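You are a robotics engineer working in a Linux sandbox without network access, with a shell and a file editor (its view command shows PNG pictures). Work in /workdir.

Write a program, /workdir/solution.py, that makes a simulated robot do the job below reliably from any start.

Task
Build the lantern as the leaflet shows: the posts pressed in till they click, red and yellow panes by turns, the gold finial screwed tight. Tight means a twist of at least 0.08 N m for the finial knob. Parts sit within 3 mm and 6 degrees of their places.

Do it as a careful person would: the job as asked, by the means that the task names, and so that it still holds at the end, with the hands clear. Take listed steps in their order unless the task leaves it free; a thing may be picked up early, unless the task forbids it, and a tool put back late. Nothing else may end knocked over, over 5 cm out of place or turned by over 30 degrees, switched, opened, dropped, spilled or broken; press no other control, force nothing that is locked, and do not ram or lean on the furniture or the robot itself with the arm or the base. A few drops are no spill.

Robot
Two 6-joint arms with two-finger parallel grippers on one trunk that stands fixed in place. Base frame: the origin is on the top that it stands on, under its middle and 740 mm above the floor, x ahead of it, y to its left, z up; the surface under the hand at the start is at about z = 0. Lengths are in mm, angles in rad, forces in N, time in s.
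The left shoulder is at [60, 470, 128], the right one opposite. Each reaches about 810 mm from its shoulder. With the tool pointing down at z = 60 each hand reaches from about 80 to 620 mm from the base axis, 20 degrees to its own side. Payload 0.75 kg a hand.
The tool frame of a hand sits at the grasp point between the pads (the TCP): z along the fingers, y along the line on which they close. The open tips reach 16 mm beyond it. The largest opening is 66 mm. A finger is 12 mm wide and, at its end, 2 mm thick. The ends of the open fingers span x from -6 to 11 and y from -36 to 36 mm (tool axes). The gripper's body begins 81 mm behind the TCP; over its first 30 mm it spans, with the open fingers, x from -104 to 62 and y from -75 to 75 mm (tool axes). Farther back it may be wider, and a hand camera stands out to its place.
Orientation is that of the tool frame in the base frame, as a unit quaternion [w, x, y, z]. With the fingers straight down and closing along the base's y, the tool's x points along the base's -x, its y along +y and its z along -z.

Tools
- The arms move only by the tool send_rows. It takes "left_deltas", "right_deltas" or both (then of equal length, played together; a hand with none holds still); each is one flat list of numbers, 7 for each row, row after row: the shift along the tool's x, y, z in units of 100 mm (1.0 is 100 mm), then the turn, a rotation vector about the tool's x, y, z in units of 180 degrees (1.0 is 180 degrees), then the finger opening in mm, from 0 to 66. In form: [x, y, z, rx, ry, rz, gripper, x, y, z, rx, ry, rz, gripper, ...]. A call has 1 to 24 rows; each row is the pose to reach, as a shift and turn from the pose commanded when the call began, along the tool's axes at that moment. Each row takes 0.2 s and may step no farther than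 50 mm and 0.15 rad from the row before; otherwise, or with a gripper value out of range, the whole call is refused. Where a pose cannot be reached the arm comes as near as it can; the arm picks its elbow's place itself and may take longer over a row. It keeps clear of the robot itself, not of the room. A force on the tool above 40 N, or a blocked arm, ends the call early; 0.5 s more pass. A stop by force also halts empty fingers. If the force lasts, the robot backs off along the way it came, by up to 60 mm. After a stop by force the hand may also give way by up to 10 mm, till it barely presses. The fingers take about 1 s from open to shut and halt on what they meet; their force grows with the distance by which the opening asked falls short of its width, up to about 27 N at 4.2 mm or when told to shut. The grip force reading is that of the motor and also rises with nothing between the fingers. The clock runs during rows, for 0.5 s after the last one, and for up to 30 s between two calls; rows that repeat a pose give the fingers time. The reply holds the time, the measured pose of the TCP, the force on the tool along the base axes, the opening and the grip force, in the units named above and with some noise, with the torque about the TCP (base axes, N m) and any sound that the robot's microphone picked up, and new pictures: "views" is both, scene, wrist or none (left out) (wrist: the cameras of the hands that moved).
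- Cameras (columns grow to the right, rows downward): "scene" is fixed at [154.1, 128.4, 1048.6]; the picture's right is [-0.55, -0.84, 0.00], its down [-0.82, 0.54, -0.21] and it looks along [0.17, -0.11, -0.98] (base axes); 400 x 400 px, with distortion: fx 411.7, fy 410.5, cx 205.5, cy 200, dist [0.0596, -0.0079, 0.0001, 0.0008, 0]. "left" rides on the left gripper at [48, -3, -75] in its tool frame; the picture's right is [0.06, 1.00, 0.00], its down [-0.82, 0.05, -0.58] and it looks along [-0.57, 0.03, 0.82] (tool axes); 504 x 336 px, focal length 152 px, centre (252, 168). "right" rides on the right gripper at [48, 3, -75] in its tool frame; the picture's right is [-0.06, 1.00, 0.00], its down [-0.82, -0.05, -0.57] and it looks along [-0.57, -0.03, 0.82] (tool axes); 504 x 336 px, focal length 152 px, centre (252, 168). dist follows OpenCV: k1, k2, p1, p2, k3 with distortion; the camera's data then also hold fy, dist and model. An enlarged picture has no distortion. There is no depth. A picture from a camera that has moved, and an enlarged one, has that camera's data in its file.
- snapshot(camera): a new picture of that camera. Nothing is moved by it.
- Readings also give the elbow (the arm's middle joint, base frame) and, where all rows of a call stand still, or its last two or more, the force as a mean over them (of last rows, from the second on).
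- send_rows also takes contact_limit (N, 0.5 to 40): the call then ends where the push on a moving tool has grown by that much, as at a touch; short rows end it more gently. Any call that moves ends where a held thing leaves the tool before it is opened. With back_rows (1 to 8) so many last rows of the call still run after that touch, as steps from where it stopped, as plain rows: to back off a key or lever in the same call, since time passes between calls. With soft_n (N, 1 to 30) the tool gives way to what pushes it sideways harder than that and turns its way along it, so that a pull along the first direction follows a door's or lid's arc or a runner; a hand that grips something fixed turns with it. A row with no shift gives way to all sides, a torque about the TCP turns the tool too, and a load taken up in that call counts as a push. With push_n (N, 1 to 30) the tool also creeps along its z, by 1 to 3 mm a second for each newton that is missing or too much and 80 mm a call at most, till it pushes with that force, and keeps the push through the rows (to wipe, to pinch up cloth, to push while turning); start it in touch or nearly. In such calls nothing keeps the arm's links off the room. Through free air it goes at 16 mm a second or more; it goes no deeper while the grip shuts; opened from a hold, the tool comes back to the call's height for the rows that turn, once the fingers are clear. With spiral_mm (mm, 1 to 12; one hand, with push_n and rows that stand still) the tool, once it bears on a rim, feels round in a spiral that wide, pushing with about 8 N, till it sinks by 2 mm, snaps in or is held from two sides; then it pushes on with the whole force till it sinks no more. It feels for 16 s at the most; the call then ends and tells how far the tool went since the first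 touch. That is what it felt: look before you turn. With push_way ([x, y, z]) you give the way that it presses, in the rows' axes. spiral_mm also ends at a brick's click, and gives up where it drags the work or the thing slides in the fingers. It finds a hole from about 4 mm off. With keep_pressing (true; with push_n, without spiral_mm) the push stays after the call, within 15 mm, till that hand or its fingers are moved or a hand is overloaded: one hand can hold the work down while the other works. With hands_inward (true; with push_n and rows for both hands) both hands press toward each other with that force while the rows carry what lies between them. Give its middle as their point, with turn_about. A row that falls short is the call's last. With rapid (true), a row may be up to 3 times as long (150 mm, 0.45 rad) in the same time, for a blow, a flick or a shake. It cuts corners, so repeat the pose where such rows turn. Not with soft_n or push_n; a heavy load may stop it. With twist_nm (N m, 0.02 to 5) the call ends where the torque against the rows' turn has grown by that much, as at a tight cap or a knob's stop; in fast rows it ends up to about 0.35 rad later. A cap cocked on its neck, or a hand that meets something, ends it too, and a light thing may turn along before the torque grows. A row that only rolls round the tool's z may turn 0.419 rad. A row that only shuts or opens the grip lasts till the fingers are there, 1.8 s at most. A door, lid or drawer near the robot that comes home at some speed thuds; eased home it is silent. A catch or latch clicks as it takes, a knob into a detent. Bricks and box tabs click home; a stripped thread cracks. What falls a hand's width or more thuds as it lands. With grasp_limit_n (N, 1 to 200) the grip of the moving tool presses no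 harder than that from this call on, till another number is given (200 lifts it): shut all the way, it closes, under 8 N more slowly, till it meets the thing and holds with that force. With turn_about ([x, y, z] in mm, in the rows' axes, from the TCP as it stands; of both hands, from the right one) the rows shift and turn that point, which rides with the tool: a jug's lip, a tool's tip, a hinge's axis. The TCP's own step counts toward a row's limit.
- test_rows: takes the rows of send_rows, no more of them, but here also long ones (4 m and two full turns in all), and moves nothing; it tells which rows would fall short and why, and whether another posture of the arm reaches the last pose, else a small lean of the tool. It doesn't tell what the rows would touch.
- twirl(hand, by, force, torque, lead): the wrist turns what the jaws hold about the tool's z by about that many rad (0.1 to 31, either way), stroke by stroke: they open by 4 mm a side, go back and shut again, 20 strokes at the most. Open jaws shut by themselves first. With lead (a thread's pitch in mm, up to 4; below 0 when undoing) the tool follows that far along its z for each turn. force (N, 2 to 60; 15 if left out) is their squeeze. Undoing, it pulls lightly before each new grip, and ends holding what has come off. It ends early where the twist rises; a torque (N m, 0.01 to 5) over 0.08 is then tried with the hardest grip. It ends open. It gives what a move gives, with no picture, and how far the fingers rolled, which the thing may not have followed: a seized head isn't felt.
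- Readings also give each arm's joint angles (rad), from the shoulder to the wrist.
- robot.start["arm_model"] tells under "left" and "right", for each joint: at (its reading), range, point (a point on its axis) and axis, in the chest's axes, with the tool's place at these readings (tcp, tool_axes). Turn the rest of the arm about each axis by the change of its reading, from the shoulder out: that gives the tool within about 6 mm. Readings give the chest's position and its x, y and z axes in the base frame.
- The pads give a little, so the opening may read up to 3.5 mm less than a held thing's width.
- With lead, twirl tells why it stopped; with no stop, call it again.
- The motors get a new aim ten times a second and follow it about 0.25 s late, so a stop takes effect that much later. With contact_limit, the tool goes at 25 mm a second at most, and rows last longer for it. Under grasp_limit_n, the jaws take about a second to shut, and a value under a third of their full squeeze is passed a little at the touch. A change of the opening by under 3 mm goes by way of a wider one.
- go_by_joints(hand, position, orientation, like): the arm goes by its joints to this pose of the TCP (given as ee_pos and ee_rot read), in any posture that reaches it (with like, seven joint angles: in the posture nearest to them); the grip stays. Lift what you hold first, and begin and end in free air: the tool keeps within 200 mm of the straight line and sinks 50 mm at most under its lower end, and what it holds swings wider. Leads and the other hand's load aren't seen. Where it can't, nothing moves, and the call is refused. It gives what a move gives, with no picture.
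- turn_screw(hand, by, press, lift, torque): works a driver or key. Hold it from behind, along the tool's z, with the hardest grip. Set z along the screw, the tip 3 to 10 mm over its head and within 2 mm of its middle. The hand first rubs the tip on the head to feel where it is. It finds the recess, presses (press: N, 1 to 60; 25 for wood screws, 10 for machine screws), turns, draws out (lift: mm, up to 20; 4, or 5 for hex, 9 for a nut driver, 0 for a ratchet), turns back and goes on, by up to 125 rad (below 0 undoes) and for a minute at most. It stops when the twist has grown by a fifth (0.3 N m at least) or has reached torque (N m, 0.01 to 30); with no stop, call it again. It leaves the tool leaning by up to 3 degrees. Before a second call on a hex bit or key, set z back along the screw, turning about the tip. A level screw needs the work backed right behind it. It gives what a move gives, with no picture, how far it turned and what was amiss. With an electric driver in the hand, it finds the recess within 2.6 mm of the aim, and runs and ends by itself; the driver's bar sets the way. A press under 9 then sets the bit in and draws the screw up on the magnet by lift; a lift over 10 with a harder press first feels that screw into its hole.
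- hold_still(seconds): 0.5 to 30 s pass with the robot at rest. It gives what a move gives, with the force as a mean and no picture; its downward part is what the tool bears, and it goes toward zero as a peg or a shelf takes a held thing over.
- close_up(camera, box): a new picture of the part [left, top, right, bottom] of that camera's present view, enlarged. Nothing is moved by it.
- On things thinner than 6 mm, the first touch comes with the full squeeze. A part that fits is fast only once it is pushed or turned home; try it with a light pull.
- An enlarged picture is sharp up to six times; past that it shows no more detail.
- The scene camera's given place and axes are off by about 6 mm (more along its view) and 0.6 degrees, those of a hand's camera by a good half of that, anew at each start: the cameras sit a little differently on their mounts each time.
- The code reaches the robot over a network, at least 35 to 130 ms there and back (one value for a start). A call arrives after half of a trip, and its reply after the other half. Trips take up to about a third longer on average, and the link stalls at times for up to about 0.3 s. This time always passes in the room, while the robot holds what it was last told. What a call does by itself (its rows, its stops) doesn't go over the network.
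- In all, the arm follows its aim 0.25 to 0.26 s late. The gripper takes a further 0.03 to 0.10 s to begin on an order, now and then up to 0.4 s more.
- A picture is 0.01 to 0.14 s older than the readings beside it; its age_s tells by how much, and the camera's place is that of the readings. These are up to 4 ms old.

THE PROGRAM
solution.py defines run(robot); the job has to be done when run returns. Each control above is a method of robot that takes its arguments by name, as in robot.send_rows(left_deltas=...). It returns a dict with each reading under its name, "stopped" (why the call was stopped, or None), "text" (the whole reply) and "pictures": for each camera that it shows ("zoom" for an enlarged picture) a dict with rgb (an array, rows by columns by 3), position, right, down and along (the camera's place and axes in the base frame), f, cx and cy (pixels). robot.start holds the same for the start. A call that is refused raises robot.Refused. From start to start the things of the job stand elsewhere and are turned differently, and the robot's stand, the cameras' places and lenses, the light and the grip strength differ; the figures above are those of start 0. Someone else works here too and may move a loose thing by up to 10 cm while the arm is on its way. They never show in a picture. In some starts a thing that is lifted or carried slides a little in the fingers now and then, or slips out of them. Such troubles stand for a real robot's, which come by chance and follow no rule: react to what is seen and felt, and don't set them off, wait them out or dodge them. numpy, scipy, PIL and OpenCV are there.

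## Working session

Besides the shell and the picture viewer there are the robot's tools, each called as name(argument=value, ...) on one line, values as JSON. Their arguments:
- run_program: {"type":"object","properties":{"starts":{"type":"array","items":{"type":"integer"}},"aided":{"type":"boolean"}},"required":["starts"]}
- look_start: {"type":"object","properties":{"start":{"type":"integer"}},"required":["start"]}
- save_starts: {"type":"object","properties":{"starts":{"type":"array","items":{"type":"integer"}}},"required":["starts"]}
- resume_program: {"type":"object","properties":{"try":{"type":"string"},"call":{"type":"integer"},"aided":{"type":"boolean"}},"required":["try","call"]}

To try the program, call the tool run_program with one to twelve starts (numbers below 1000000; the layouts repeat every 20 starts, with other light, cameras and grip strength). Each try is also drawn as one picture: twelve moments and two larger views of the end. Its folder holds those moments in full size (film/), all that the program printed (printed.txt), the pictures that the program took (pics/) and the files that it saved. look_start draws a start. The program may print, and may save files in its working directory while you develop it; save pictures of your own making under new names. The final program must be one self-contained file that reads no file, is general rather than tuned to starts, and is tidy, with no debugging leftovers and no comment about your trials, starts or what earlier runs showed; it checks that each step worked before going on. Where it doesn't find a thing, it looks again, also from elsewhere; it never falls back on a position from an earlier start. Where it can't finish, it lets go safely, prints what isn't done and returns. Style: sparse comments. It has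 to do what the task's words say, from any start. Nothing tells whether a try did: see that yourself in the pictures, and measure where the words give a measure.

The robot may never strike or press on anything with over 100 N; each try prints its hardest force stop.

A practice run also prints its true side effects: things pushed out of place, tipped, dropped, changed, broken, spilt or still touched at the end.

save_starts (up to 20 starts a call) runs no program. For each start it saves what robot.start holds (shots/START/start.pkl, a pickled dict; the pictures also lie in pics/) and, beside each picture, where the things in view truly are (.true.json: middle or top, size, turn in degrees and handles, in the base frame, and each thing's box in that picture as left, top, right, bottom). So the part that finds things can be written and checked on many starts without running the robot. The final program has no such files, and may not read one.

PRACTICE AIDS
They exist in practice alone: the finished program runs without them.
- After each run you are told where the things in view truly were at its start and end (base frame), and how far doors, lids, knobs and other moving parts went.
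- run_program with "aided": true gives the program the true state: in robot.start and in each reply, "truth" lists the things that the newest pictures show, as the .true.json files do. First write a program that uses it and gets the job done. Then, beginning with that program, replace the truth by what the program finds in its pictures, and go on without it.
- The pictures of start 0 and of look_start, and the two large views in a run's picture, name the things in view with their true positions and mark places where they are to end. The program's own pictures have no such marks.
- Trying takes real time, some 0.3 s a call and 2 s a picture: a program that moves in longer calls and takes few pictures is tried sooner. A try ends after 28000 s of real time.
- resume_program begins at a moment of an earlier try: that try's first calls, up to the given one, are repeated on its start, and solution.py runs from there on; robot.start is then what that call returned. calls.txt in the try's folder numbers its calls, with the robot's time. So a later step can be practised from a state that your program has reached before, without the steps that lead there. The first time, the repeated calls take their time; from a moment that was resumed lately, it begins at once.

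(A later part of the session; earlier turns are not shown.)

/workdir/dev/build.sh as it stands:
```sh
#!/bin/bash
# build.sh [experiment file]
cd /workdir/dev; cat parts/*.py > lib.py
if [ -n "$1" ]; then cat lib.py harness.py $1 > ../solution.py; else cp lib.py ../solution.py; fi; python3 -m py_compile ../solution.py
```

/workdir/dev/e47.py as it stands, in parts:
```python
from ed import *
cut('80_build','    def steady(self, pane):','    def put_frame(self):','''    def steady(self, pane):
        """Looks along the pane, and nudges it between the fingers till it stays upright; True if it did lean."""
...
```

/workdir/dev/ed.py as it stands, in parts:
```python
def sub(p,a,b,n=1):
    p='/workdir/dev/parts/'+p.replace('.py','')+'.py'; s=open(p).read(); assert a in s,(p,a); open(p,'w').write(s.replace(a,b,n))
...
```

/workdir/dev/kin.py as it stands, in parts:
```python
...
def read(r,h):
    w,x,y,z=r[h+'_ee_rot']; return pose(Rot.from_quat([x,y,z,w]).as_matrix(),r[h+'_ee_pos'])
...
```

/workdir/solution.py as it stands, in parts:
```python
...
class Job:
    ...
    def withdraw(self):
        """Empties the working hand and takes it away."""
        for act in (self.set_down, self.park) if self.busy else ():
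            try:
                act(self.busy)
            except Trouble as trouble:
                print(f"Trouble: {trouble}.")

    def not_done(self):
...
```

```bash
cd /workdir/dev; cp -r parts parts_043; cat parts/20_vision.py parts/30_shapes.py
```

```text
# ---------------------------------------------------------------- edges

# An edge sample is a row: point, tangent, outward direction, and the weights of
# red, green and blue whose sum rises outward (all zero: any contrast).
ANY = (0, 0, 0)
REDDER = (1, 0, 0)
GREYER = (-0.5, 0, 0.5)
LESS_GOLD = (0, -0.5, 0.5)
LESS_BRASS = (-0.2, -0.3, 0.5)
LESS_GREEN = (0.3, -0.6, 0.3)
BRIGHTER = (0.33, 0.34, 0.33)
DARKER = (-0.33, -0.34, -0.33)


def segment(a, b, outward, rise, spacing=4.0, trim=1.0):
    a, b = np.array(a, float), np.array(b, float)
    length = norm(b - a)
    along = np.linspace(trim, length - trim, max(2, int(length / spacing)))[:, None]
    tangent = (b - a) / length
    return np.c_[a + along * tangent, np.tile(np.r_[tangent, outward, rise], (len(along), 1))]


def outline(corners, rise, spacing=4.0, trim=1.0):
    corners = np.array(corners, float)
    middle = corners.mean(0)
    return np.vstack([segment(a, b, (a + b) / 2 - middle, rise, spacing, trim)
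                      for a, b in zip(corners, np.roll(corners, -1, 0))])


def hexagon(radius, z=0.0):
    return np.array([polar(radius, k * SIXTH, z) for k in range(6)])


def arc(middle, radius, rise, n=16, toward=0.0, half=np.pi):
    a = toward + half * (2 * np.arange(n) + 1 - n) / n
    out = np.c_[np.cos(a), np.sin(a), 0 * a]
    return np.c_[middle + radius * out, np.cross(UP, out), out, np.tile(rise, (n, 1))]


def flanks(eye, low, high, rise, spacing=4.0):
    """The two outlines of an upright cone or cylinder between two (radius, z)."""
    toward = np.arctan2(eye[1], eye[0])
    slope = (high[0] - low[0]) / (high[1] - low[1])
    spread = np.arccos(np.clip((low[0] + slope * (eye[2] - low[1])) / norm(eye[:2]), -1, 1))
    return np.vstack([segment(polar(low[0], a, low[1]), polar(high[0], a, high[1]),
                              polar(1, a), rise, spacing, 0.5)
                      for a in (toward - spread, toward + spread)])


def lathe(eye, profile, rise, spacing):
    """The outline of a turned body with this profile of (radius, z)."""
    radii, heights = np.array(profile, float).T
    edges = np.vstack([arc((0, 0, z), r, rise, int(2 * np.pi * r / spacing) + 4) for r, z in profile]
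                      + [flanks(eye, a, b, rise, spacing) for a, b in zip(profile, profile[1:])])
    z = np.r_[heights, np.arange(heights[0], heights[-1], 0.5)]
    along = (z - eye[2]) / (edges[:, 2:3] - eye[2])
    off_axis = norm(eye[:2] + along[..., None] * (edges[:, None, :2] - eye[:2]))
    return edges[(off_axis - np.interp(z, heights, radii)).min(1) > -0.05]


def prism(eye, corners, height, rise, spacing):
    """The outline of a convex upright prism on these corners."""
    ends = np.roll(corners, -1, 0)
    outward = np.cross(ends - corners, UP)
    outward /= norm(outward)[:, None]
    facing = ((eye - corners) * outward).sum(1) > 0
    top, edges = UP * height, []
    for k, (a, b) in enumerate(zip(corners, ends)):
        edges.append(segment(a, b, -UP, rise, spacing) if facing[k]
                     else segment(a + top, b + top, outward[k], rise, spacing))
        if facing[k] != facing[k - 1]:
            edges.append(segment(a, a + top, outward[k - facing[k]], rise, spacing))
    return np.vstack(edges)


def moved(T, edges):
    R = T[:3, :3].T
    return np.c_[apply(T, edges[:, :3]), edges[:, 3:6] @ R, edges[:, 6:9] @ R, edges[:, 9:]]


class View:
    """A picture, the poses of camera and tool, and a mask of what is covered."""

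    def __init__(self, picture, T, tool):
        self.rgb = picture["rgb"]
        self.light = (self.rgb.astype(np.float32) / 255) ** 2.2
        self.f = picture["f"]
        self.centre = np.array([picture["cx"], picture["cy"]]) - 0.5
        self.size = np.array(self.rgb.shape[1::-1])
        self.T, self.tool = T, tool
        self.covered = np.zeros(self.rgb.shape[:2], np.uint8)

    def pixels(self, P):
        X = apply(inv(self.T), P)
        return np.where(X[..., 2:] > 3, self.centre + self.f * X[..., :2] / np.maximum(X[..., 2:], 3), -1e4)

    def sample(self, image, uv, outside=0.0):
        uv = np.clip(uv, -1e4, 1e4).astype(np.float32)
        return cv2.remap(image, uv[..., 0], uv[..., 1], cv2.INTER_LINEAR, borderValue=outside)

    def cover(self, P, mark=255):
        uv = self.pixels(P)
        uv = uv[uv[:, 0] != -1e4]
        if len(uv) > 2:
            hull = cv2.convexHull(np.clip(uv, -2e4, 2e4).astype(np.int32))
            cv2.fillConvexPoly(self.covered, hull, mark)
            cv2.polylines(self.covered, [hull], True, mark, 6)

    def without(self, things):
        """The same view with these things marked as covering it."""
        view = copy.copy(self)
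        view.covered = self.covered.copy()
        for thing in things:
            for hull in thing.kind.hulls:
                view.cover(apply(thing.T, hull))
        return view

    def shows(self, P, border=3):
        uv = self.pixels(P)
        inside = ((uv > border) & (uv < self.size - border - 1)).all(-1)
        x, _, z = apply(inv(self.tool), P).T
        before_fingers = x > np.interp(z, (-60, 18, 250), (27, 9, -44))
        return inside & (self.sample(self.covered, uv[None])[0] <= FINGER_MARK * before_fingers)

    def find_edges(self, edges, reach):
        """For each sample: the picture's nearest matching edge, its normal, and its strength."""
        uv = self.pixels(edges[:, :3])
        along = self.pixels(edges[:, :3] + 0.05 * edges[:, 3:6]) - uv
        along /= norm(along)[:, None] + 1e-12
        normal = along[:, ::-1] * (-1, 1)
        out = self.pixels(edges[:, :3] + 0.01 * edges[:, 6:9]) - uv
        normal *= np.where((out * normal).sum(1) < 0, -1, 1)[:, None]
        s = np.arange(-reach - 3, reach + 3.1, 0.5)
        line = uv[:, None] + s[:, None] * normal[:, None]
        profile = sum(self.sample(self.light, line + k * along[:, None]) for k in (-1.5, 0, 1.5)) / 3
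        level = gaussian_filter1d(profile, 8, axis=1) + 0.008
        slope = gaussian_filter1d(profile, 1.8, axis=1, order=1)
        rise = edges[:, None, 9:]

        def rate(change):
            return np.where(rise.any(2), (change * rise).sum(2), norm(change) / 1.7)

        score = rate(slope / level[:, [len(s) // 2]])
        peaks = np.zeros_like(score)
        is_peak = (score[:, 1:-1] >= score[:, :-2]) & (score[:, 1:-1] > score[:, 2:])
        peaks[:, 1:-1] = np.where(is_peak, rate(slope / level)[:, 1:-1], 0)
        ranked = np.minimum(peaks, 0.5 * peaks + 0.05) * np.exp(-(s / reach) ** 2) * (abs(s) <= reach)
        best, k = np.clip(ranked.argmax(1), 1, len(s) - 2), np.arange(len(edges))
        a, b, c = score[k, best - 1], score[k, best], score[k, best + 1]
        offset = s[best] + np.clip(0.25 * (a - c) / np.minimum(a - 2 * b + c, -1e-9), -0.5, 0.5)
        return uv + offset[:, None] * normal, normal, peaks[k, best] * (ranked[k, best] > 0)


class Fit:
    """A pose fitted to the edges in some sights, each a view and a shape.

    `doubt` is the spread of the guess (shift and turn along its own axes, or a covariance);
    `slack` is how far, in mm, the edges are looked for at first.
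    """

    def __init__(self, sights, guess, doubt, slack, start=None):
        doubt = np.array(doubt, float)
        prior = np.linalg.inv(np.diag(doubt ** 2) if doubt.ndim == 1 else doubt)
        self.T = guess if start is None else start
        for shrink in (1, 0.7, 0.45, 0.25, 0.1, 0):
            found = [self.match(view, shape, slack * shrink) for view, shape in sights]
            for _ in range(3):
                self.info, pull = np.zeros((6, 6)), np.zeros(6)
                self.seen = self.good = 0
                for match in found:
                    pull += self.weigh(*match)
                pull += prior @ gap_between(guess, self.T)
                self.T = self.T @ step(-np.linalg.solve(self.info + prior, pull))
        self.share = self.good / max(self.seen, 1)
        off = gap_between(guess, self.T)
        self.surprise = 0.5 * off @ prior @ off

    def match(self, view, shape, slack):
        eye = apply(inv(self.T), view.T[:3, 3])
        edges = shape(eye)
        edges = edges[view.shows(apply(self.T, edges[:, :3]))]
        if not len(edges):
            return view, edges[:, :3], np.zeros((0, 2)), np.zeros((0, 2)), np.zeros(0), 1
        reach = max(2.5, slack * view.f / np.median(norm(edges[:, :3] - eye)))
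        return (view, edges[:, :3], *view.find_edges(moved(self.T, edges), reach), reach)

    def weigh(self, view, points, target, normal, strength, reach):
        C = inv(view.T) @ self.T
        X = apply(C, points)
        X[:, 2] = np.maximum(X[:, 2], 3)
        miss = ((view.centre + view.f * X[:, :2] / X[:, 2:] - target) * normal).sum(1)
        push = np.c_[normal, -(normal * X[:, :2]).sum(1) / X[:, 2]] * view.f / X[:, 2:] @ C[:3, :3]
        J = np.c_[push, np.cross(points, push)]
        weight = np.clip(strength / 0.04 - 0.25, 0, 1) / (1 + (miss / (0.4 * reach)) ** 2) ** 2
        weight *= (2.5 / reach) ** 0.5
        self.info += J.T @ (J * weight[:, None])
        self.seen += len(points)
        self.good += int(((abs(miss) < 1.2) & (strength > 0.02)).sum())
        return J.T @ (weight * miss)


def best_of(fits):
    n = max(fit.seen for fit in fits)
    return max(fits, key=lambda fit: n * fit.good / (fit.seen + 0.1 * n + 1) - fit.surprise)


def best_fit(sights, guess, doubt, slack, starts=()):
    return best_of([Fit(sights, guess, doubt, slack, start) for start in [guess, *starts]])


# ---------------------------------------------------------------- shapes

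BASE_TOP = 30.0
HOLE_RING = 68.0
SLOT_RING = HOLE_RING * np.cos(SIXTH / 2)


def rectangle(half_x, half_y, z=0.0):
    return np.array([(half_x, half_y, z), (-half_x, half_y, z),
                     (-half_x, -half_y, z), (half_x, -half_y, z)])


def hole_place(k):
    return flat(*polar(HOLE_RING, k * SIXTH), k * SIXTH)


def slot_place(k):
    return flat(*polar(SLOT_RING, (k + 0.5) * SIXTH), (k + 0.5) * SIXTH)


BASE_EDGES = np.vstack(
    [arc(hole_place(k)[:3, 3], 4.3, REDDER, 12) for k in range(6)]
    + [outline(apply(slot_place(k), rectangle(2.8, 25.45)), REDDER) for k in range(6)]
    + [arc(np.zeros(3), 19.7, ANY, 24), outline(hexagon(88), ANY, 6, 3)])


def base_edges(eye):
    return BASE_EDGES


def finger_edges(gap):
    corners = np.array([(11.29, 10.02, 0), (7.78, 1.62, 18.39), (8.23, -0.07, 17.25),
                        (-1.68, -0.15, 17.16), (-8.11, 1.67, 0)]) + (0, gap / 2, 0)
    sides = [(0, (0, 1, 0)), (2, (0, -1, 0)), (3, (-1, -1, 0))]
    return np.vstack([segment(corners[i] * flip, corners[i + 1] * flip, out * flip, BRIGHTER, 1.5)
                      for i, out in sides for flip in (np.ones(3), np.array([1, -1, 1]))])


def post_edges(eye):
    near = np.arctan2(eye[1], eye[0])
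    return np.vstack([flanks(eye, (7.33, 28), (7.33, 116), ANY, 5),
                      flanks(eye, (7.33, 122), (7.33, 133), ANY, 3),
                      arc((0, 0, 11), 7.33, ANY, 11, near, 1.2),
                      arc((0, 0, 26.7), 7.33, DARKER, 11, near, 1.2),
                      arc((0, 0, 120.8), 7.33, DARKER, 9, near, 1.2),
                      arc((0, 0, 133), 7.33, ANY, 16, near, 2.4),
                      arc((0, 0, 133), 3.7, LESS_GOLD, 6, near, 1.2),
                      flanks(eye, (3.7, 133), (3.7, 138.3), LESS_GOLD, 1.5),
                      flanks(eye, (3.7, 138.3), (1.25, 145.5), LESS_GOLD, 1.5),
                      arc((0, 0, 145.5), 1.25, LESS_GOLD, 3, near + np.pi, 1.0)])


def crown_edges(places):
    """The shape made by the tops of posts that stand at these places."""
    def edges(eye):
        tops = np.vstack([moved(T, post_edges(apply(inv(T), eye))) for T in places])
        return tops[tops[:, 2] > 105]
    return edges


def pane_edges(eye):
    ends = [segment((-2.5, y, z), (2.5, y, z), out, rise, 0.6, 0.6) for y in (-25, 25)
            for z, out, rise in ((132, (0, y, 0), ANY), (2.7, -UP, GREYER)) if z > 99 or y * eye[1] > 625]
    return np.vstack([prism(eye, rectangle(2.5, 25, 2.7), 129.3, GREYER, 3), *ends])


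def candle_edges(eye):
    near = np.arctan2(eye[1], eye[0])
    return np.vstack([flanks(eye, (19.1, 3), (19.1, 54), ANY, 4), arc((0, 0, 54.6), 19, ANY, 14, near, 1.6),
                      arc((0, 0, 56), 16.6, ANY, 24), arc((0, 0, 0), 19.1, ANY, 12, near, 1.0),
                      lathe(eye, [(4.1, 59), (0.85, 71)], GREYER, 2.5)])


FRAME_EDGES = np.vstack([outline(hexagon(89.6, 14), ANY, 6, 3), outline(hexagon(52, 14), ANY, 5, 3)]
                        + [arc(polar(HOLE_RING, k * SIXTH, 14), 4.85, ANY, 10) for k in range(6)])


def frame_edges(eye):
    return FRAME_EDGES


ROOF_EDGES = np.vstack(
    [outline(hexagon(84.3, 12.5), GREYER, 5, 4), outline(hexagon(16.1, 59.7), ANY, 4, 2)]
    + [moved(flat(0, 0, 0, k * SIXTH), segment((r0, y, z0), (r1, y, z1), (0, y, 0), LESS_GREEN, 7, 3))
       for k in range(6) for y in (-1.05, 1.05)
       for r0, z0, r1, z1 in ((84.3, 13, 45.2, 22.1), (45.2, 22.1, 16.5, 40.4))])


def roof_edges(eye):
    sight = eye - ROOF_EDGES[:, :3]
    share = np.clip(-(ROOF_EDGES[:, :2] * sight[:, :2]).sum(1) / norm(sight[:, :2]) ** 2, 0, 1)
    nearest = ROOF_EDGES[:, :3] + share[:, None] * sight
    hidden = (share > 0) & (norm(nearest[:, :2]) < np.interp(nearest[:, 2], (22, 40, 66, 67), (45, 18, 18, -1)))
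    return ROOF_EDGES[~hidden | (ROOF_EDGES[:, 2] > 59)]


def finial_edges(eye):
    profile = [(11.5, 0), (11.5, 10), (10.8, 10.5), (13.4, 14), (13.4, 26), (6, 32.5), (7, 36.5), (2, 43)]
    return lathe(eye, profile, LESS_BRASS, 2.0)


def ring_of(radius, n, *rest):
    return [(*polar(radius, 2 * np.pi * k / n)[:2], *rest) for k in range(n)]


def rings(radius, n, *heights):
    return [point for z in heights for point in ring_of(radius, n, z)]


def hex_rings(*sizes):
    """Points along hexagons given as (radius, z)."""
    return [a + (b - a) * s for size in sizes for s in (0, 0.25, 0.5, 0.75)
            for a, b in zip(hexagon(*size), np.roll(hexagon(*size), 1, 0))]


def grasps(point, heading, leans, best=5):
    """Tool poses in a part's frame, the pads on `point`, each with what speaks against it."""
    return [(pointing(point, heading, lean * DEG) @ pose(-PADS), ((lean - best) / 22) ** 2) for lean in leans]


class Kind:
    """What is known of a sort of part.

    solids: upright cylinders (x, y, radius, bottom, top) that fill it
    folds: the number of turns about its axis that leave it the same
    marks: points that have its tint, and points around it that have not
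    rest: its height as laid out
    width, opening: the fingers' gap on it, and around it
    brink: how far over their grip the fingers just clear it
    entry: how far it goes into its seat from the first touch
    """

    def __init__(self, name, edges, solids, folds, tint=None, marks=(), rest=0.0,
                 grips=(), width=0, opening=0, brink=0, entry=0):
        self.name, self.edges, self.folds, self.tint, self.marks, self.rest = name, edges, folds, tint, marks, rest
        self.grips, self.width, self.opening, self.brink, self.entry = grips, width, opening, brink, entry
        self.solids = np.array(solids, float)
        self.height = self.solids[:, 4].max()
        self.turns = np.array([flat(0, 0, 0, 2 * np.pi * k / folds) for k in range(folds)])
        balls = []
        for x, y, r, low, high in solids:
            inset = min(r, (high - low) / 2)
            n = 1 + int(np.ceil((high - low - 2 * inset) / max(r, 12)))
            balls += [(x, y, z, r) for z in np.linspace(low + inset, high - inset, n)]
        self.balls = np.array(balls)
        self.hulls = [np.array([polar(r * 1.04, a, z) + (x, y, 0) for z in (low, high)
                                for a in np.arange(12) * np.pi / 6]) for x, y, r, low, high in solids]


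def board(name, half_x, half_y, sockets):
    """A wooden stand with these edges of sockets in its top."""
    def edges(eye):
        return np.vstack([prism(eye, rectangle(half_x, half_y), 17, GREYER, 5), *sockets])

    return Kind(name, edges, [(x, y, 24, 0, 17) for x in np.linspace(17 - half_x, half_x - 17, 5)
                              for y in np.linspace(17 - half_y, half_y - 17, 5)], 2)


POST_SOCKETS = [(x, y) for x in (-26, 26) for y in (-52, 0, 52)]
PANE_SOCKETS = [(x, y) for x in (-45, 0, 45) for y in (-40, 40)]
BASE = Kind("base", base_edges, [(0, 0, 90, -BASE_TOP, 0)], 6, rest=BASE_TOP)
HOLDER = board("post holder", 47.4, 74.9, [arc((x, y, 17), 4.7, BRIGHTER, 12) for x, y in POST_SOCKETS])
RACK = board("pane rack", 64.9, 79.9,
             [outline(rectangle(3, 26.1, 17) + (x, y, 0), BRIGHTER, 5) for x, y in PANE_SOCKETS])
CANDLE = Kind("candle", candle_edges, [(0, 0, 19, 0, 56), (0, 0, 4.5, 56, 72)], 24,
              "cream", (rings(12, 8, 10, 30, 50), rings(32, 12, 10, 50)),
              grips=grasps((0, 0, 32), 0, range(0, 50, 7)), width=38, opening=58, brink=50, entry=12)
POST = Kind("post", post_edges, [(0, 0, 4, 0, 10), (0, 0, 7.5, 10, 134), (0, 0, 4, 134, 146)], 24,
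            "brown", (rings(0, 1, 39, 69, 99, 124), rings(18, 8, 69, 124)), rest=6,
            grips=grasps((0, 0, 108), 0, range(12, 45, 6)), width=15, opening=30, brink=50, entry=11)
PANE = Kind("pane", pane_edges, [(0, y, 3.2, 0, 132) for y in np.linspace(-22, 22, 7)], 2,
            None, ([(0, y, z) for y in (-20, 0, 20) for z in (25, 75, 125)],
                   [(0, y, z) for y in (-31, 31) for z in (25, 75, 125)]
                   + [(x, y, z) for y in (-15, 15) for x, z in ((-12, 125), (0, 145), (12, 125))]), rest=5,
            grips=grasps((0, 0, 112), np.pi / 2, range(0, 40, 7), 14), width=5, opening=30, brink=34, entry=12)
FRAME = Kind("frame", frame_edges, ring_of(69, 18, 18, 0, 14), 6,
             "brown", (hex_rings((58, 15), (84, 15)), hex_rings((36, 5), (102, 5))),
             grips=[grip for turn in (-1, 1) for grip in
                    grasps(polar(61.5, SIXTH / 2, 10.5), (0.5 + 1.5 * turn) * SIXTH, range(0, 30, 7))],
             width=33, opening=52, brink=22, entry=13)
ROOF = Kind("roof", roof_edges, ring_of(66, 18, 16, 0, 18) + [(0, 0, 50, 0, 26), (0, 0, 30, 20, 38),
                                                              (0, 0, 16, 35, 60), (0, 0, 3, 60, 70)], 6,
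            "red", (hex_rings((40, 25), (79, 10)), hex_rings((91, 10))),
            grips=grasps((0, 0, 52), 0, range(0, 36, 7)), width=28, opening=48, brink=34, entry=9)
FINIAL = Kind("finial", finial_edges, [(0, 0, 13.5, 0, 43)], 24,
              "yellow", (rings(7, 6, 5, 15, 25), rings(26, 12, 5, 25)),
              grips=grasps((0, 0, 18), 0, range(0, 50, 7)), width=27, opening=48, brink=39, entry=10)


class Thing:
    def __init__(self, kind, T=None, tint=None):
        self.kind, self.tint = kind, tint or kind.tint
        self.T = pose(UP * kind.rest) if T is None else T
        self.seat, self.placed = None, False
        self.sunk = 12.0 if kind is PANE else -np.inf

    @property
    def carrier(self):
        return self.seat and self.seat.carrier

    def rests_on(self, other):
        return self.carrier is not None and (self.carrier is other or self.carrier.rests_on(other))

    def edges(self, eye):
        edges = self.kind.edges(eye)
        return edges[edges[:, 2] > self.sunk]

    def points(self, grow=0.0):
        P = np.vstack(self.kind.hulls)
        return apply(self.T, P + grow * np.sign(P - P.mean(0)))

    def middle(self):
        return apply(self.T, UP * self.kind.height / 2)

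    def solids(self):
        S = self.kind.solids
        return np.c_[apply(self.T, S[:, :3] * (1, 1, 0))[:, :2], S[:, 2], S[:, 3:] + self.T[2, 3]]
```

```bash
cd /workdir/dev; cat parts/40_room.py parts/50_spot.py; cat ed.py
```

```text
# ---------------------------------------------------------------- free ways

FIXTURES = [(0, 0, 3000, -100, 0), (0, 0, 45, 0, 1000), (60, 470, 115, 0, 210), (60, -470, 115, 0, 210)]


def hand_balls(gap):
    """Spheres (x, y, z, radius) that outline the hand."""
    finger = np.vstack([np.linspace(a, b, 10) for a, b in zip(FINGER[:4], FINGER[4:])])
    finger = np.c_[finger + (0, gap / 2, 0), np.zeros(len(finger))]
    rail = [(x, y, -93, 14) for x in (-18, 0, 18) for y in np.linspace(-62, 62, 7)]
    cameras = [(48, y, -80, 16) for y in (-10, 10)] + [(x, 0, -115, 32) for x in (-75, -40, 30)]
    return np.vstack([finger, finger * (1, -1, 1, 1), rail, cameras,
                      [(0, 0, z, 42) for z in (-140, -170, -200)]])


class Room:
    """Distances from an arm, and what it holds, to the things around it."""

    def __init__(self, arm, solids, gap, loaded=False):
        self.arm, self.solids, self.balls = arm, solids, hand_balls(gap)
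        if loaded:
            balls = arm.load.kind.balls
            self.balls = np.vstack([self.balls, np.c_[apply(arm.hold, balls[:, :3]), balls[:, 3]]])

    def lowest(self, tool):
        return (tool[..., 2, :3] @ self.balls[:, :3].T - self.balls[:, 3]).min(-1) + tool[..., 2, 3]

    def clearance(self, tool):
        """The least distance for each of these tool poses."""
        P = self.balls[:, :3] @ tool[..., :3, :3].swapaxes(-1, -2) + tool[..., None, :3, 3]
        points = P.reshape(-1, 3)
        x, y, r, low, high = self.solids.T
        near = ((x + r > points[:, 0].min() - 70) & (x - r < points[:, 0].max() + 70)
                & (y + r > points[:, 1].min() - 70) & (y - r < points[:, 1].max() + 70))
        x, y, r, low, high = self.solids[near].T
        aside = np.hypot(P[..., :1] - x, P[..., 1:2] - y) - r
        above = np.maximum(P[..., 2:] - high, low - P[..., 2:])
        away = np.where((aside > 0) & (above > 0), np.hypot(aside, above), np.maximum(aside, above))
        return (away.min(-1) - self.balls[:, 3]).min(-1)

    def way(self, goal, floor):
        """Corners of a free joint path from here to the goal, over `floor` but for its ends."""
        for margin, widening in ((16, 0.2), (10, 0.1), (5, 0.02)):
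            corners = self.search(goal, floor, margin, widening)
            if corners:
                return corners
        raise Trouble(f"no free way for the {self.arm.hand} arm")

    def search(self, goal, floor, margin, widening):
        """A lazy roadmap; near its ends the path may be as tight as they are."""
        arm, rng = self.arm, np.random.default_rng(margin)
        nodes = [arm.q, goal]
        ends = arm.tool(np.array(nodes))
        end_room, end_low = self.clearance(ends), self.lowest(ends)
        known = {}
        for q, T, low in zip(nodes[:], ends, end_low):
            if low < floor:
                shifts = [UP * (floor + 8 - low)] + [polar(90, yaw_of(T) + k * np.pi / 4, (floor - low) * 0.8)
                                                     for k in range(8)]
                near = [arm.reach(pose(shift) @ T, q) for shift in shifts if self.clearance(pose(shift) @ T) > 5]
                nodes += [q for q in near if q is not None]

        def free(a, b):
            reach = abs(b - a) @ (600, 550, 400, 300, 330, 150)
            tool = arm.tool(np.linspace(a, b, int(reach / 14) + 2))
            off = tool[:, None, :3, 3] - ends[:, :3, 3]
            least = np.minimum((end_low - 4 + 2.5 * widening * norm(off[..., :2])).min(1), floor)
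            need = np.minimum((end_room - 1.5 + widening * norm(off)).min(1), margin)
            return (self.lowest(tool) >= least).all() and all(
                (self.clearance(tool[i:i + 12]) >= need[i:i + 12]).all() for i in range(0, len(tool), 12))

        for _ in range(5):
            probes = apply_all(arm.tool(np.array(nodes)), [(0, 0, 100), (0, 80, -100), (0, -80, -100)])
            length = norm(probes[:, None] - probes).mean(-1) + 40
            for (i, j), ok in known.items():
                if not ok:
                    length[i, j] = length[j, i] = 0
            while True:
                before = dijkstra(length, indices=1, return_predecessors=True)[1]
                if before[0] < 0:
                    break
                route = [0]
                while route[-1] != 1:
                    route.append(before[route[-1]])
                for i, j in zip(route, route[1:]):
                    if (i, j) not in known:
                        known[i, j] = known[j, i] = free(nodes[i], nodes[j])
                    if not known[i, j]:
                        length[i, j] = length[j, i] = 0
                        break
                else:
                    return [nodes[i] for i in route]
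            for _ in range(24):
                share = np.clip(rng.uniform(-0.6, 1.6), 0, 1)
                q = arm.q + (goal - arm.q) * share
                T = arm.tool(q)
                rise = rng.uniform(0, 190)
                T[:3, 3] += UP * rise - polar(rng.uniform(0, 1.3) ** 2 * rise, arm.heading(T[:3, 3]))
                T[:2, 3] += rng.normal(0, 30, 2) * (rng.random() < 0.6)
                q = arm.reach(T, q)
                if q is not None and self.clearance(T) > min(margin, end_room.min() + 4):
                    nodes.append(q)
        return None


def apply_all(T, P):
    return np.asarray(P, float) @ T[:, :3, :3].swapaxes(1, 2) + T[:, None, :3, 3]


# ---------------------------------------------------------------- spotting

LEAFLET_SLOPE = 1.8


def spot_base(view, around, reach):
    """The best guess at the base, from the dark hexagon of its slots."""
    pitch = 1.5
    g = np.arange(-reach - 85, reach + 85, pitch)
    grid = around + np.stack([*np.meshgrid(g, g), np.zeros((len(g), len(g)))], -1)
    image = view.sample(np.log(view.rgb[..., 0].astype(np.float32) + 20), view.pixels(grid), 4.5)
    image = cv2.morphologyEx(image, cv2.MORPH_BLACKHAT, np.ones((9, 9), np.uint8))
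    image = cv2.GaussianBlur(np.minimum(image, 0.6), (0, 0), 1.2)
    found = []
    for scale in (0.94, 1, 1.06):
        for yaw in np.arange(0, SIXTH, 3 * DEG):
            mask = np.zeros((111, 111), np.float32)
            corners = apply(flat(55, 55, 0, yaw), hexagon(HOLE_RING * scale / pitch))[:, :2]
            cv2.polylines(mask, [corners.round().astype(np.int32)], True, 1, 3)
            match = cv2.matchTemplate(image, cv2.GaussianBlur(mask, (0, 0), 1.2), cv2.TM_CCOEFF_NORMED)
            _, score, _, (i, j) = cv2.minMaxLoc(match)
            found.append((score, scale, yaw, i, j))
    _, scale, yaw, i, j = max(found)
    eye = view.T[:3, 3]
    return flat(*(eye + (grid[j + 55, i + 55] - eye) / scale), yaw)


def ramp(x, zero, one):
    return np.clip((x - zero) / (one - zero), 0, 1)


def log_colours(view):
    return np.log(cv2.GaussianBlur(view.rgb.astype(np.float32), (0, 0), 0.8) + 12)


def tints(view):
    """How much each pixel looks like each material, judged against the table's colour."""
    colours = log_colours(view) - view.table
    light = colours[..., 1]
    red, yellow = colours[..., 0] - light, light - colours[..., 2]
    return {"brown": ramp(red, 0.05, 0.15) * ramp(red, 0.75, 0.55) * ramp(light, -0.3, -0.7) * ramp(yellow, 0.45, 0.3),
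            "red": ramp(red, 0.4, 0.65),
            "yellow": ramp(yellow, 0.36, 0.55) * ramp(red, 0.6, 0.4),
            "cream": ramp(np.hypot(red - 0.07, yellow - 0.145), 0.065, 0.035) * ramp(light, -0.9, -0.6),
            "table": ramp(np.hypot(red, yellow), 0.05, 0.025) * ramp(light, -1.3, -0.9)}


def table_grid(low, high, pitch):
    x, y = np.meshgrid(*(np.arange(a, b, pitch) for a, b in zip(low[:2], high[:2])))
    return np.stack([x, y, 0 * x], -1)


class Survey:
    """Several views of a stretch of the table, in which parts are found by colour and shape."""

    def __init__(self, views, low, high):
        self.views, self.low, self.high = views, low, high
        self.tints = [tints(view) for view in views]

    def discount(self, things):
        self.views = [view.without(things) for view in self.views]

    def seen(self, P, tint):
        """For each view: whether it shows these points, and how much they have the tint."""
        uvs = [view.pixels(P) for view in self.views]
        return (np.array([view.sample(255 - view.covered, uv) == 255 for view, uv in zip(self.views, uvs)]),
                np.array([view.sample(maps[tint], uv) for view, maps, uv in zip(self.views, self.tints, uvs)]))

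    def layer(self, P, tint):
        shown, values = self.seen(P, tint)
        weights = shown / (1 + (norm(P - [[[view.T[:3, 3]]] for view in self.views]) / 450) ** 4)
        return ((weights * values).sum(0) / (weights.sum(0) + 0.1)).astype(np.float32)

    def find(self, group, span):
        """The score and the pose, turned by up to `span`, at which these things show best."""
        marks = {}
        for thing in group:
            inside, around = (apply(thing.T, points) for points in thing.kind.marks)
            sets = [(thing.tint, inside, 1), (thing.tint, around, -1)]
            if thing.kind in (CANDLE, FINIAL):
                sets = [(thing.tint, inside, 0.7), (thing.tint, around, -0.7), ("table", around * (1, 1, 0), 0.3)]
            for tint, points, weight in sets:
                for x, y, z in points:
                    marks.setdefault((tint, 5 * round(z / 5)), []).append((x, y, weight / len(points) / len(group)))
        marks = {key: np.array(mark) for key, mark in marks.items()}
        turns = np.arange(-span, span + 1e-6, 7.5 * DEG)
        T = self.match(marks, self.low, self.high, 5.0, turns)[1]
        margin = 15 + max(norm(mark[:, :2]).max() for mark in marks.values())
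        turns = yaw_of(T) + np.arange(-6, 6.1, 1.5) * DEG * (span > 0)
        return self.match(marks, T[:3, 3] - margin, T[:3, 3] + margin, 1.5, np.unique(turns))

    def match(self, marks, low, high, pitch, turns):
        grid = table_grid(low, high, pitch)
        layers = {(tint, z): self.layer(grid + UP * z, tint) for tint, z in marks}
        half = int(max(norm(mark[:, :2]).max() for mark in marks.values()) / pitch) + 1
        found = []
        for turn in turns:
            score = 0
            for key, mark in marks.items():
                cells = (apply(flat(0, 0, 0, turn), mark)[:, :2] / pitch).round().astype(int) + half
                kernel = np.zeros((2 * half + 1,) * 2, np.float32)
                np.add.at(kernel, (cells[:, 1], cells[:, 0]), mark[:, 2])
                score = score + cv2.filter2D(layers[key], -1, kernel, borderType=cv2.BORDER_CONSTANT)
            _, top, _, (i, j) = cv2.minMaxLoc(cv2.GaussianBlur(score, (0, 0), 2.2 / pitch))
            found.append((top, flat(*grid[j, i], turn)))
        return max(found, key=lambda match: match[0])

    def clutter(self, known, pitch=16.0):
        """Upright cylinders over all that is neither bare table nor among the known ones."""
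        grid = table_grid(self.low, self.high, pitch)
        solid = (norm(grid[..., None, :2] - known[:, :2]) > known[:, 2] + 25).all(-1)
        heights = np.zeros(solid.shape)
        for z in range(0, 300, 20):
            shown, table = self.seen(grid + UP * z, "table")
            solid &= shown.any(0) & ((shown * table).max(0) < 0.7)
            if z == 0:
                solid = binary_opening(solid, np.ones((2, 2)))
            heights[solid] = z + 25
        depth = pitch * maximum_filter1d(np.cumsum(heights > 0, axis=1), 7, axis=0)
        heights = np.minimum(heights, 70 + LEAFLET_SLOPE * depth)
        cells = grid[heights > 0]
        return np.c_[cells[:, :2], np.full(len(cells), 0.8 * pitch), cells[:, 2], heights[heights > 0]]
def sub(p,a,b,n=1):
    p='/workdir/dev/parts/'+p.replace('.py','')+'.py'; s=open(p).read(); assert a in s,(p,a); open(p,'w').write(s.replace(a,b,n))
def cut(p,a,b,new):
    p='/workdir/dev/parts/'+p.replace('.py','')+'.py'; s=open(p).read(); i=s.index(a); j=s.index(b,i) if b else len(s); open(p,'w').write(s[:i]+new+s[j:])
```

```bash
cd /workdir/dev; python3 - <<'E'
from ed import *
sub('80_build',"""        except Trouble as trouble:
            print(f"Trouble: {trouble}.")
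        finally:""","""        except (Trouble, ValueError) as trouble:
            print(f"Trouble: {trouble}.")
        finally:""")
E
./build.sh; python3 -m pyflakes ../solution.py 2>&1 | head; python3 - <<'E'
import re,ast
s=open('/workdir/solution.py').read()
t=ast.parse(s)
names=[n.name for n in ast.walk(t) if isinstance(n,(ast.FunctionDef,ast.ClassDef))]+[x.id for n in t.body if isinstance(n,ast.Assign) for x in n.targets if isinstance(x,ast.Name)]
print([n for n in names if len(re.findall(r'\b'+n+r'\b',s))<2])
print(max(map(len,s.splitlines())),len(s.splitlines()))
print([l for l in s.splitlines() if 'open(' in l or 'import' in l])
E
cp ../solution.py final_044.py
```

```text
python3.13: No module named pyflakes
['run']
124 1882
['import copy', 'import cv2', 'import numpy as np', 'from scipy.ndimage import binary_opening, gaussian_filter1d, maximum_filter1d', 'from scipy.optimize import least_squares', 'from scipy.sparse.csgraph import dijkstra', 'from scipy.spatial.transform import Rotation']
```

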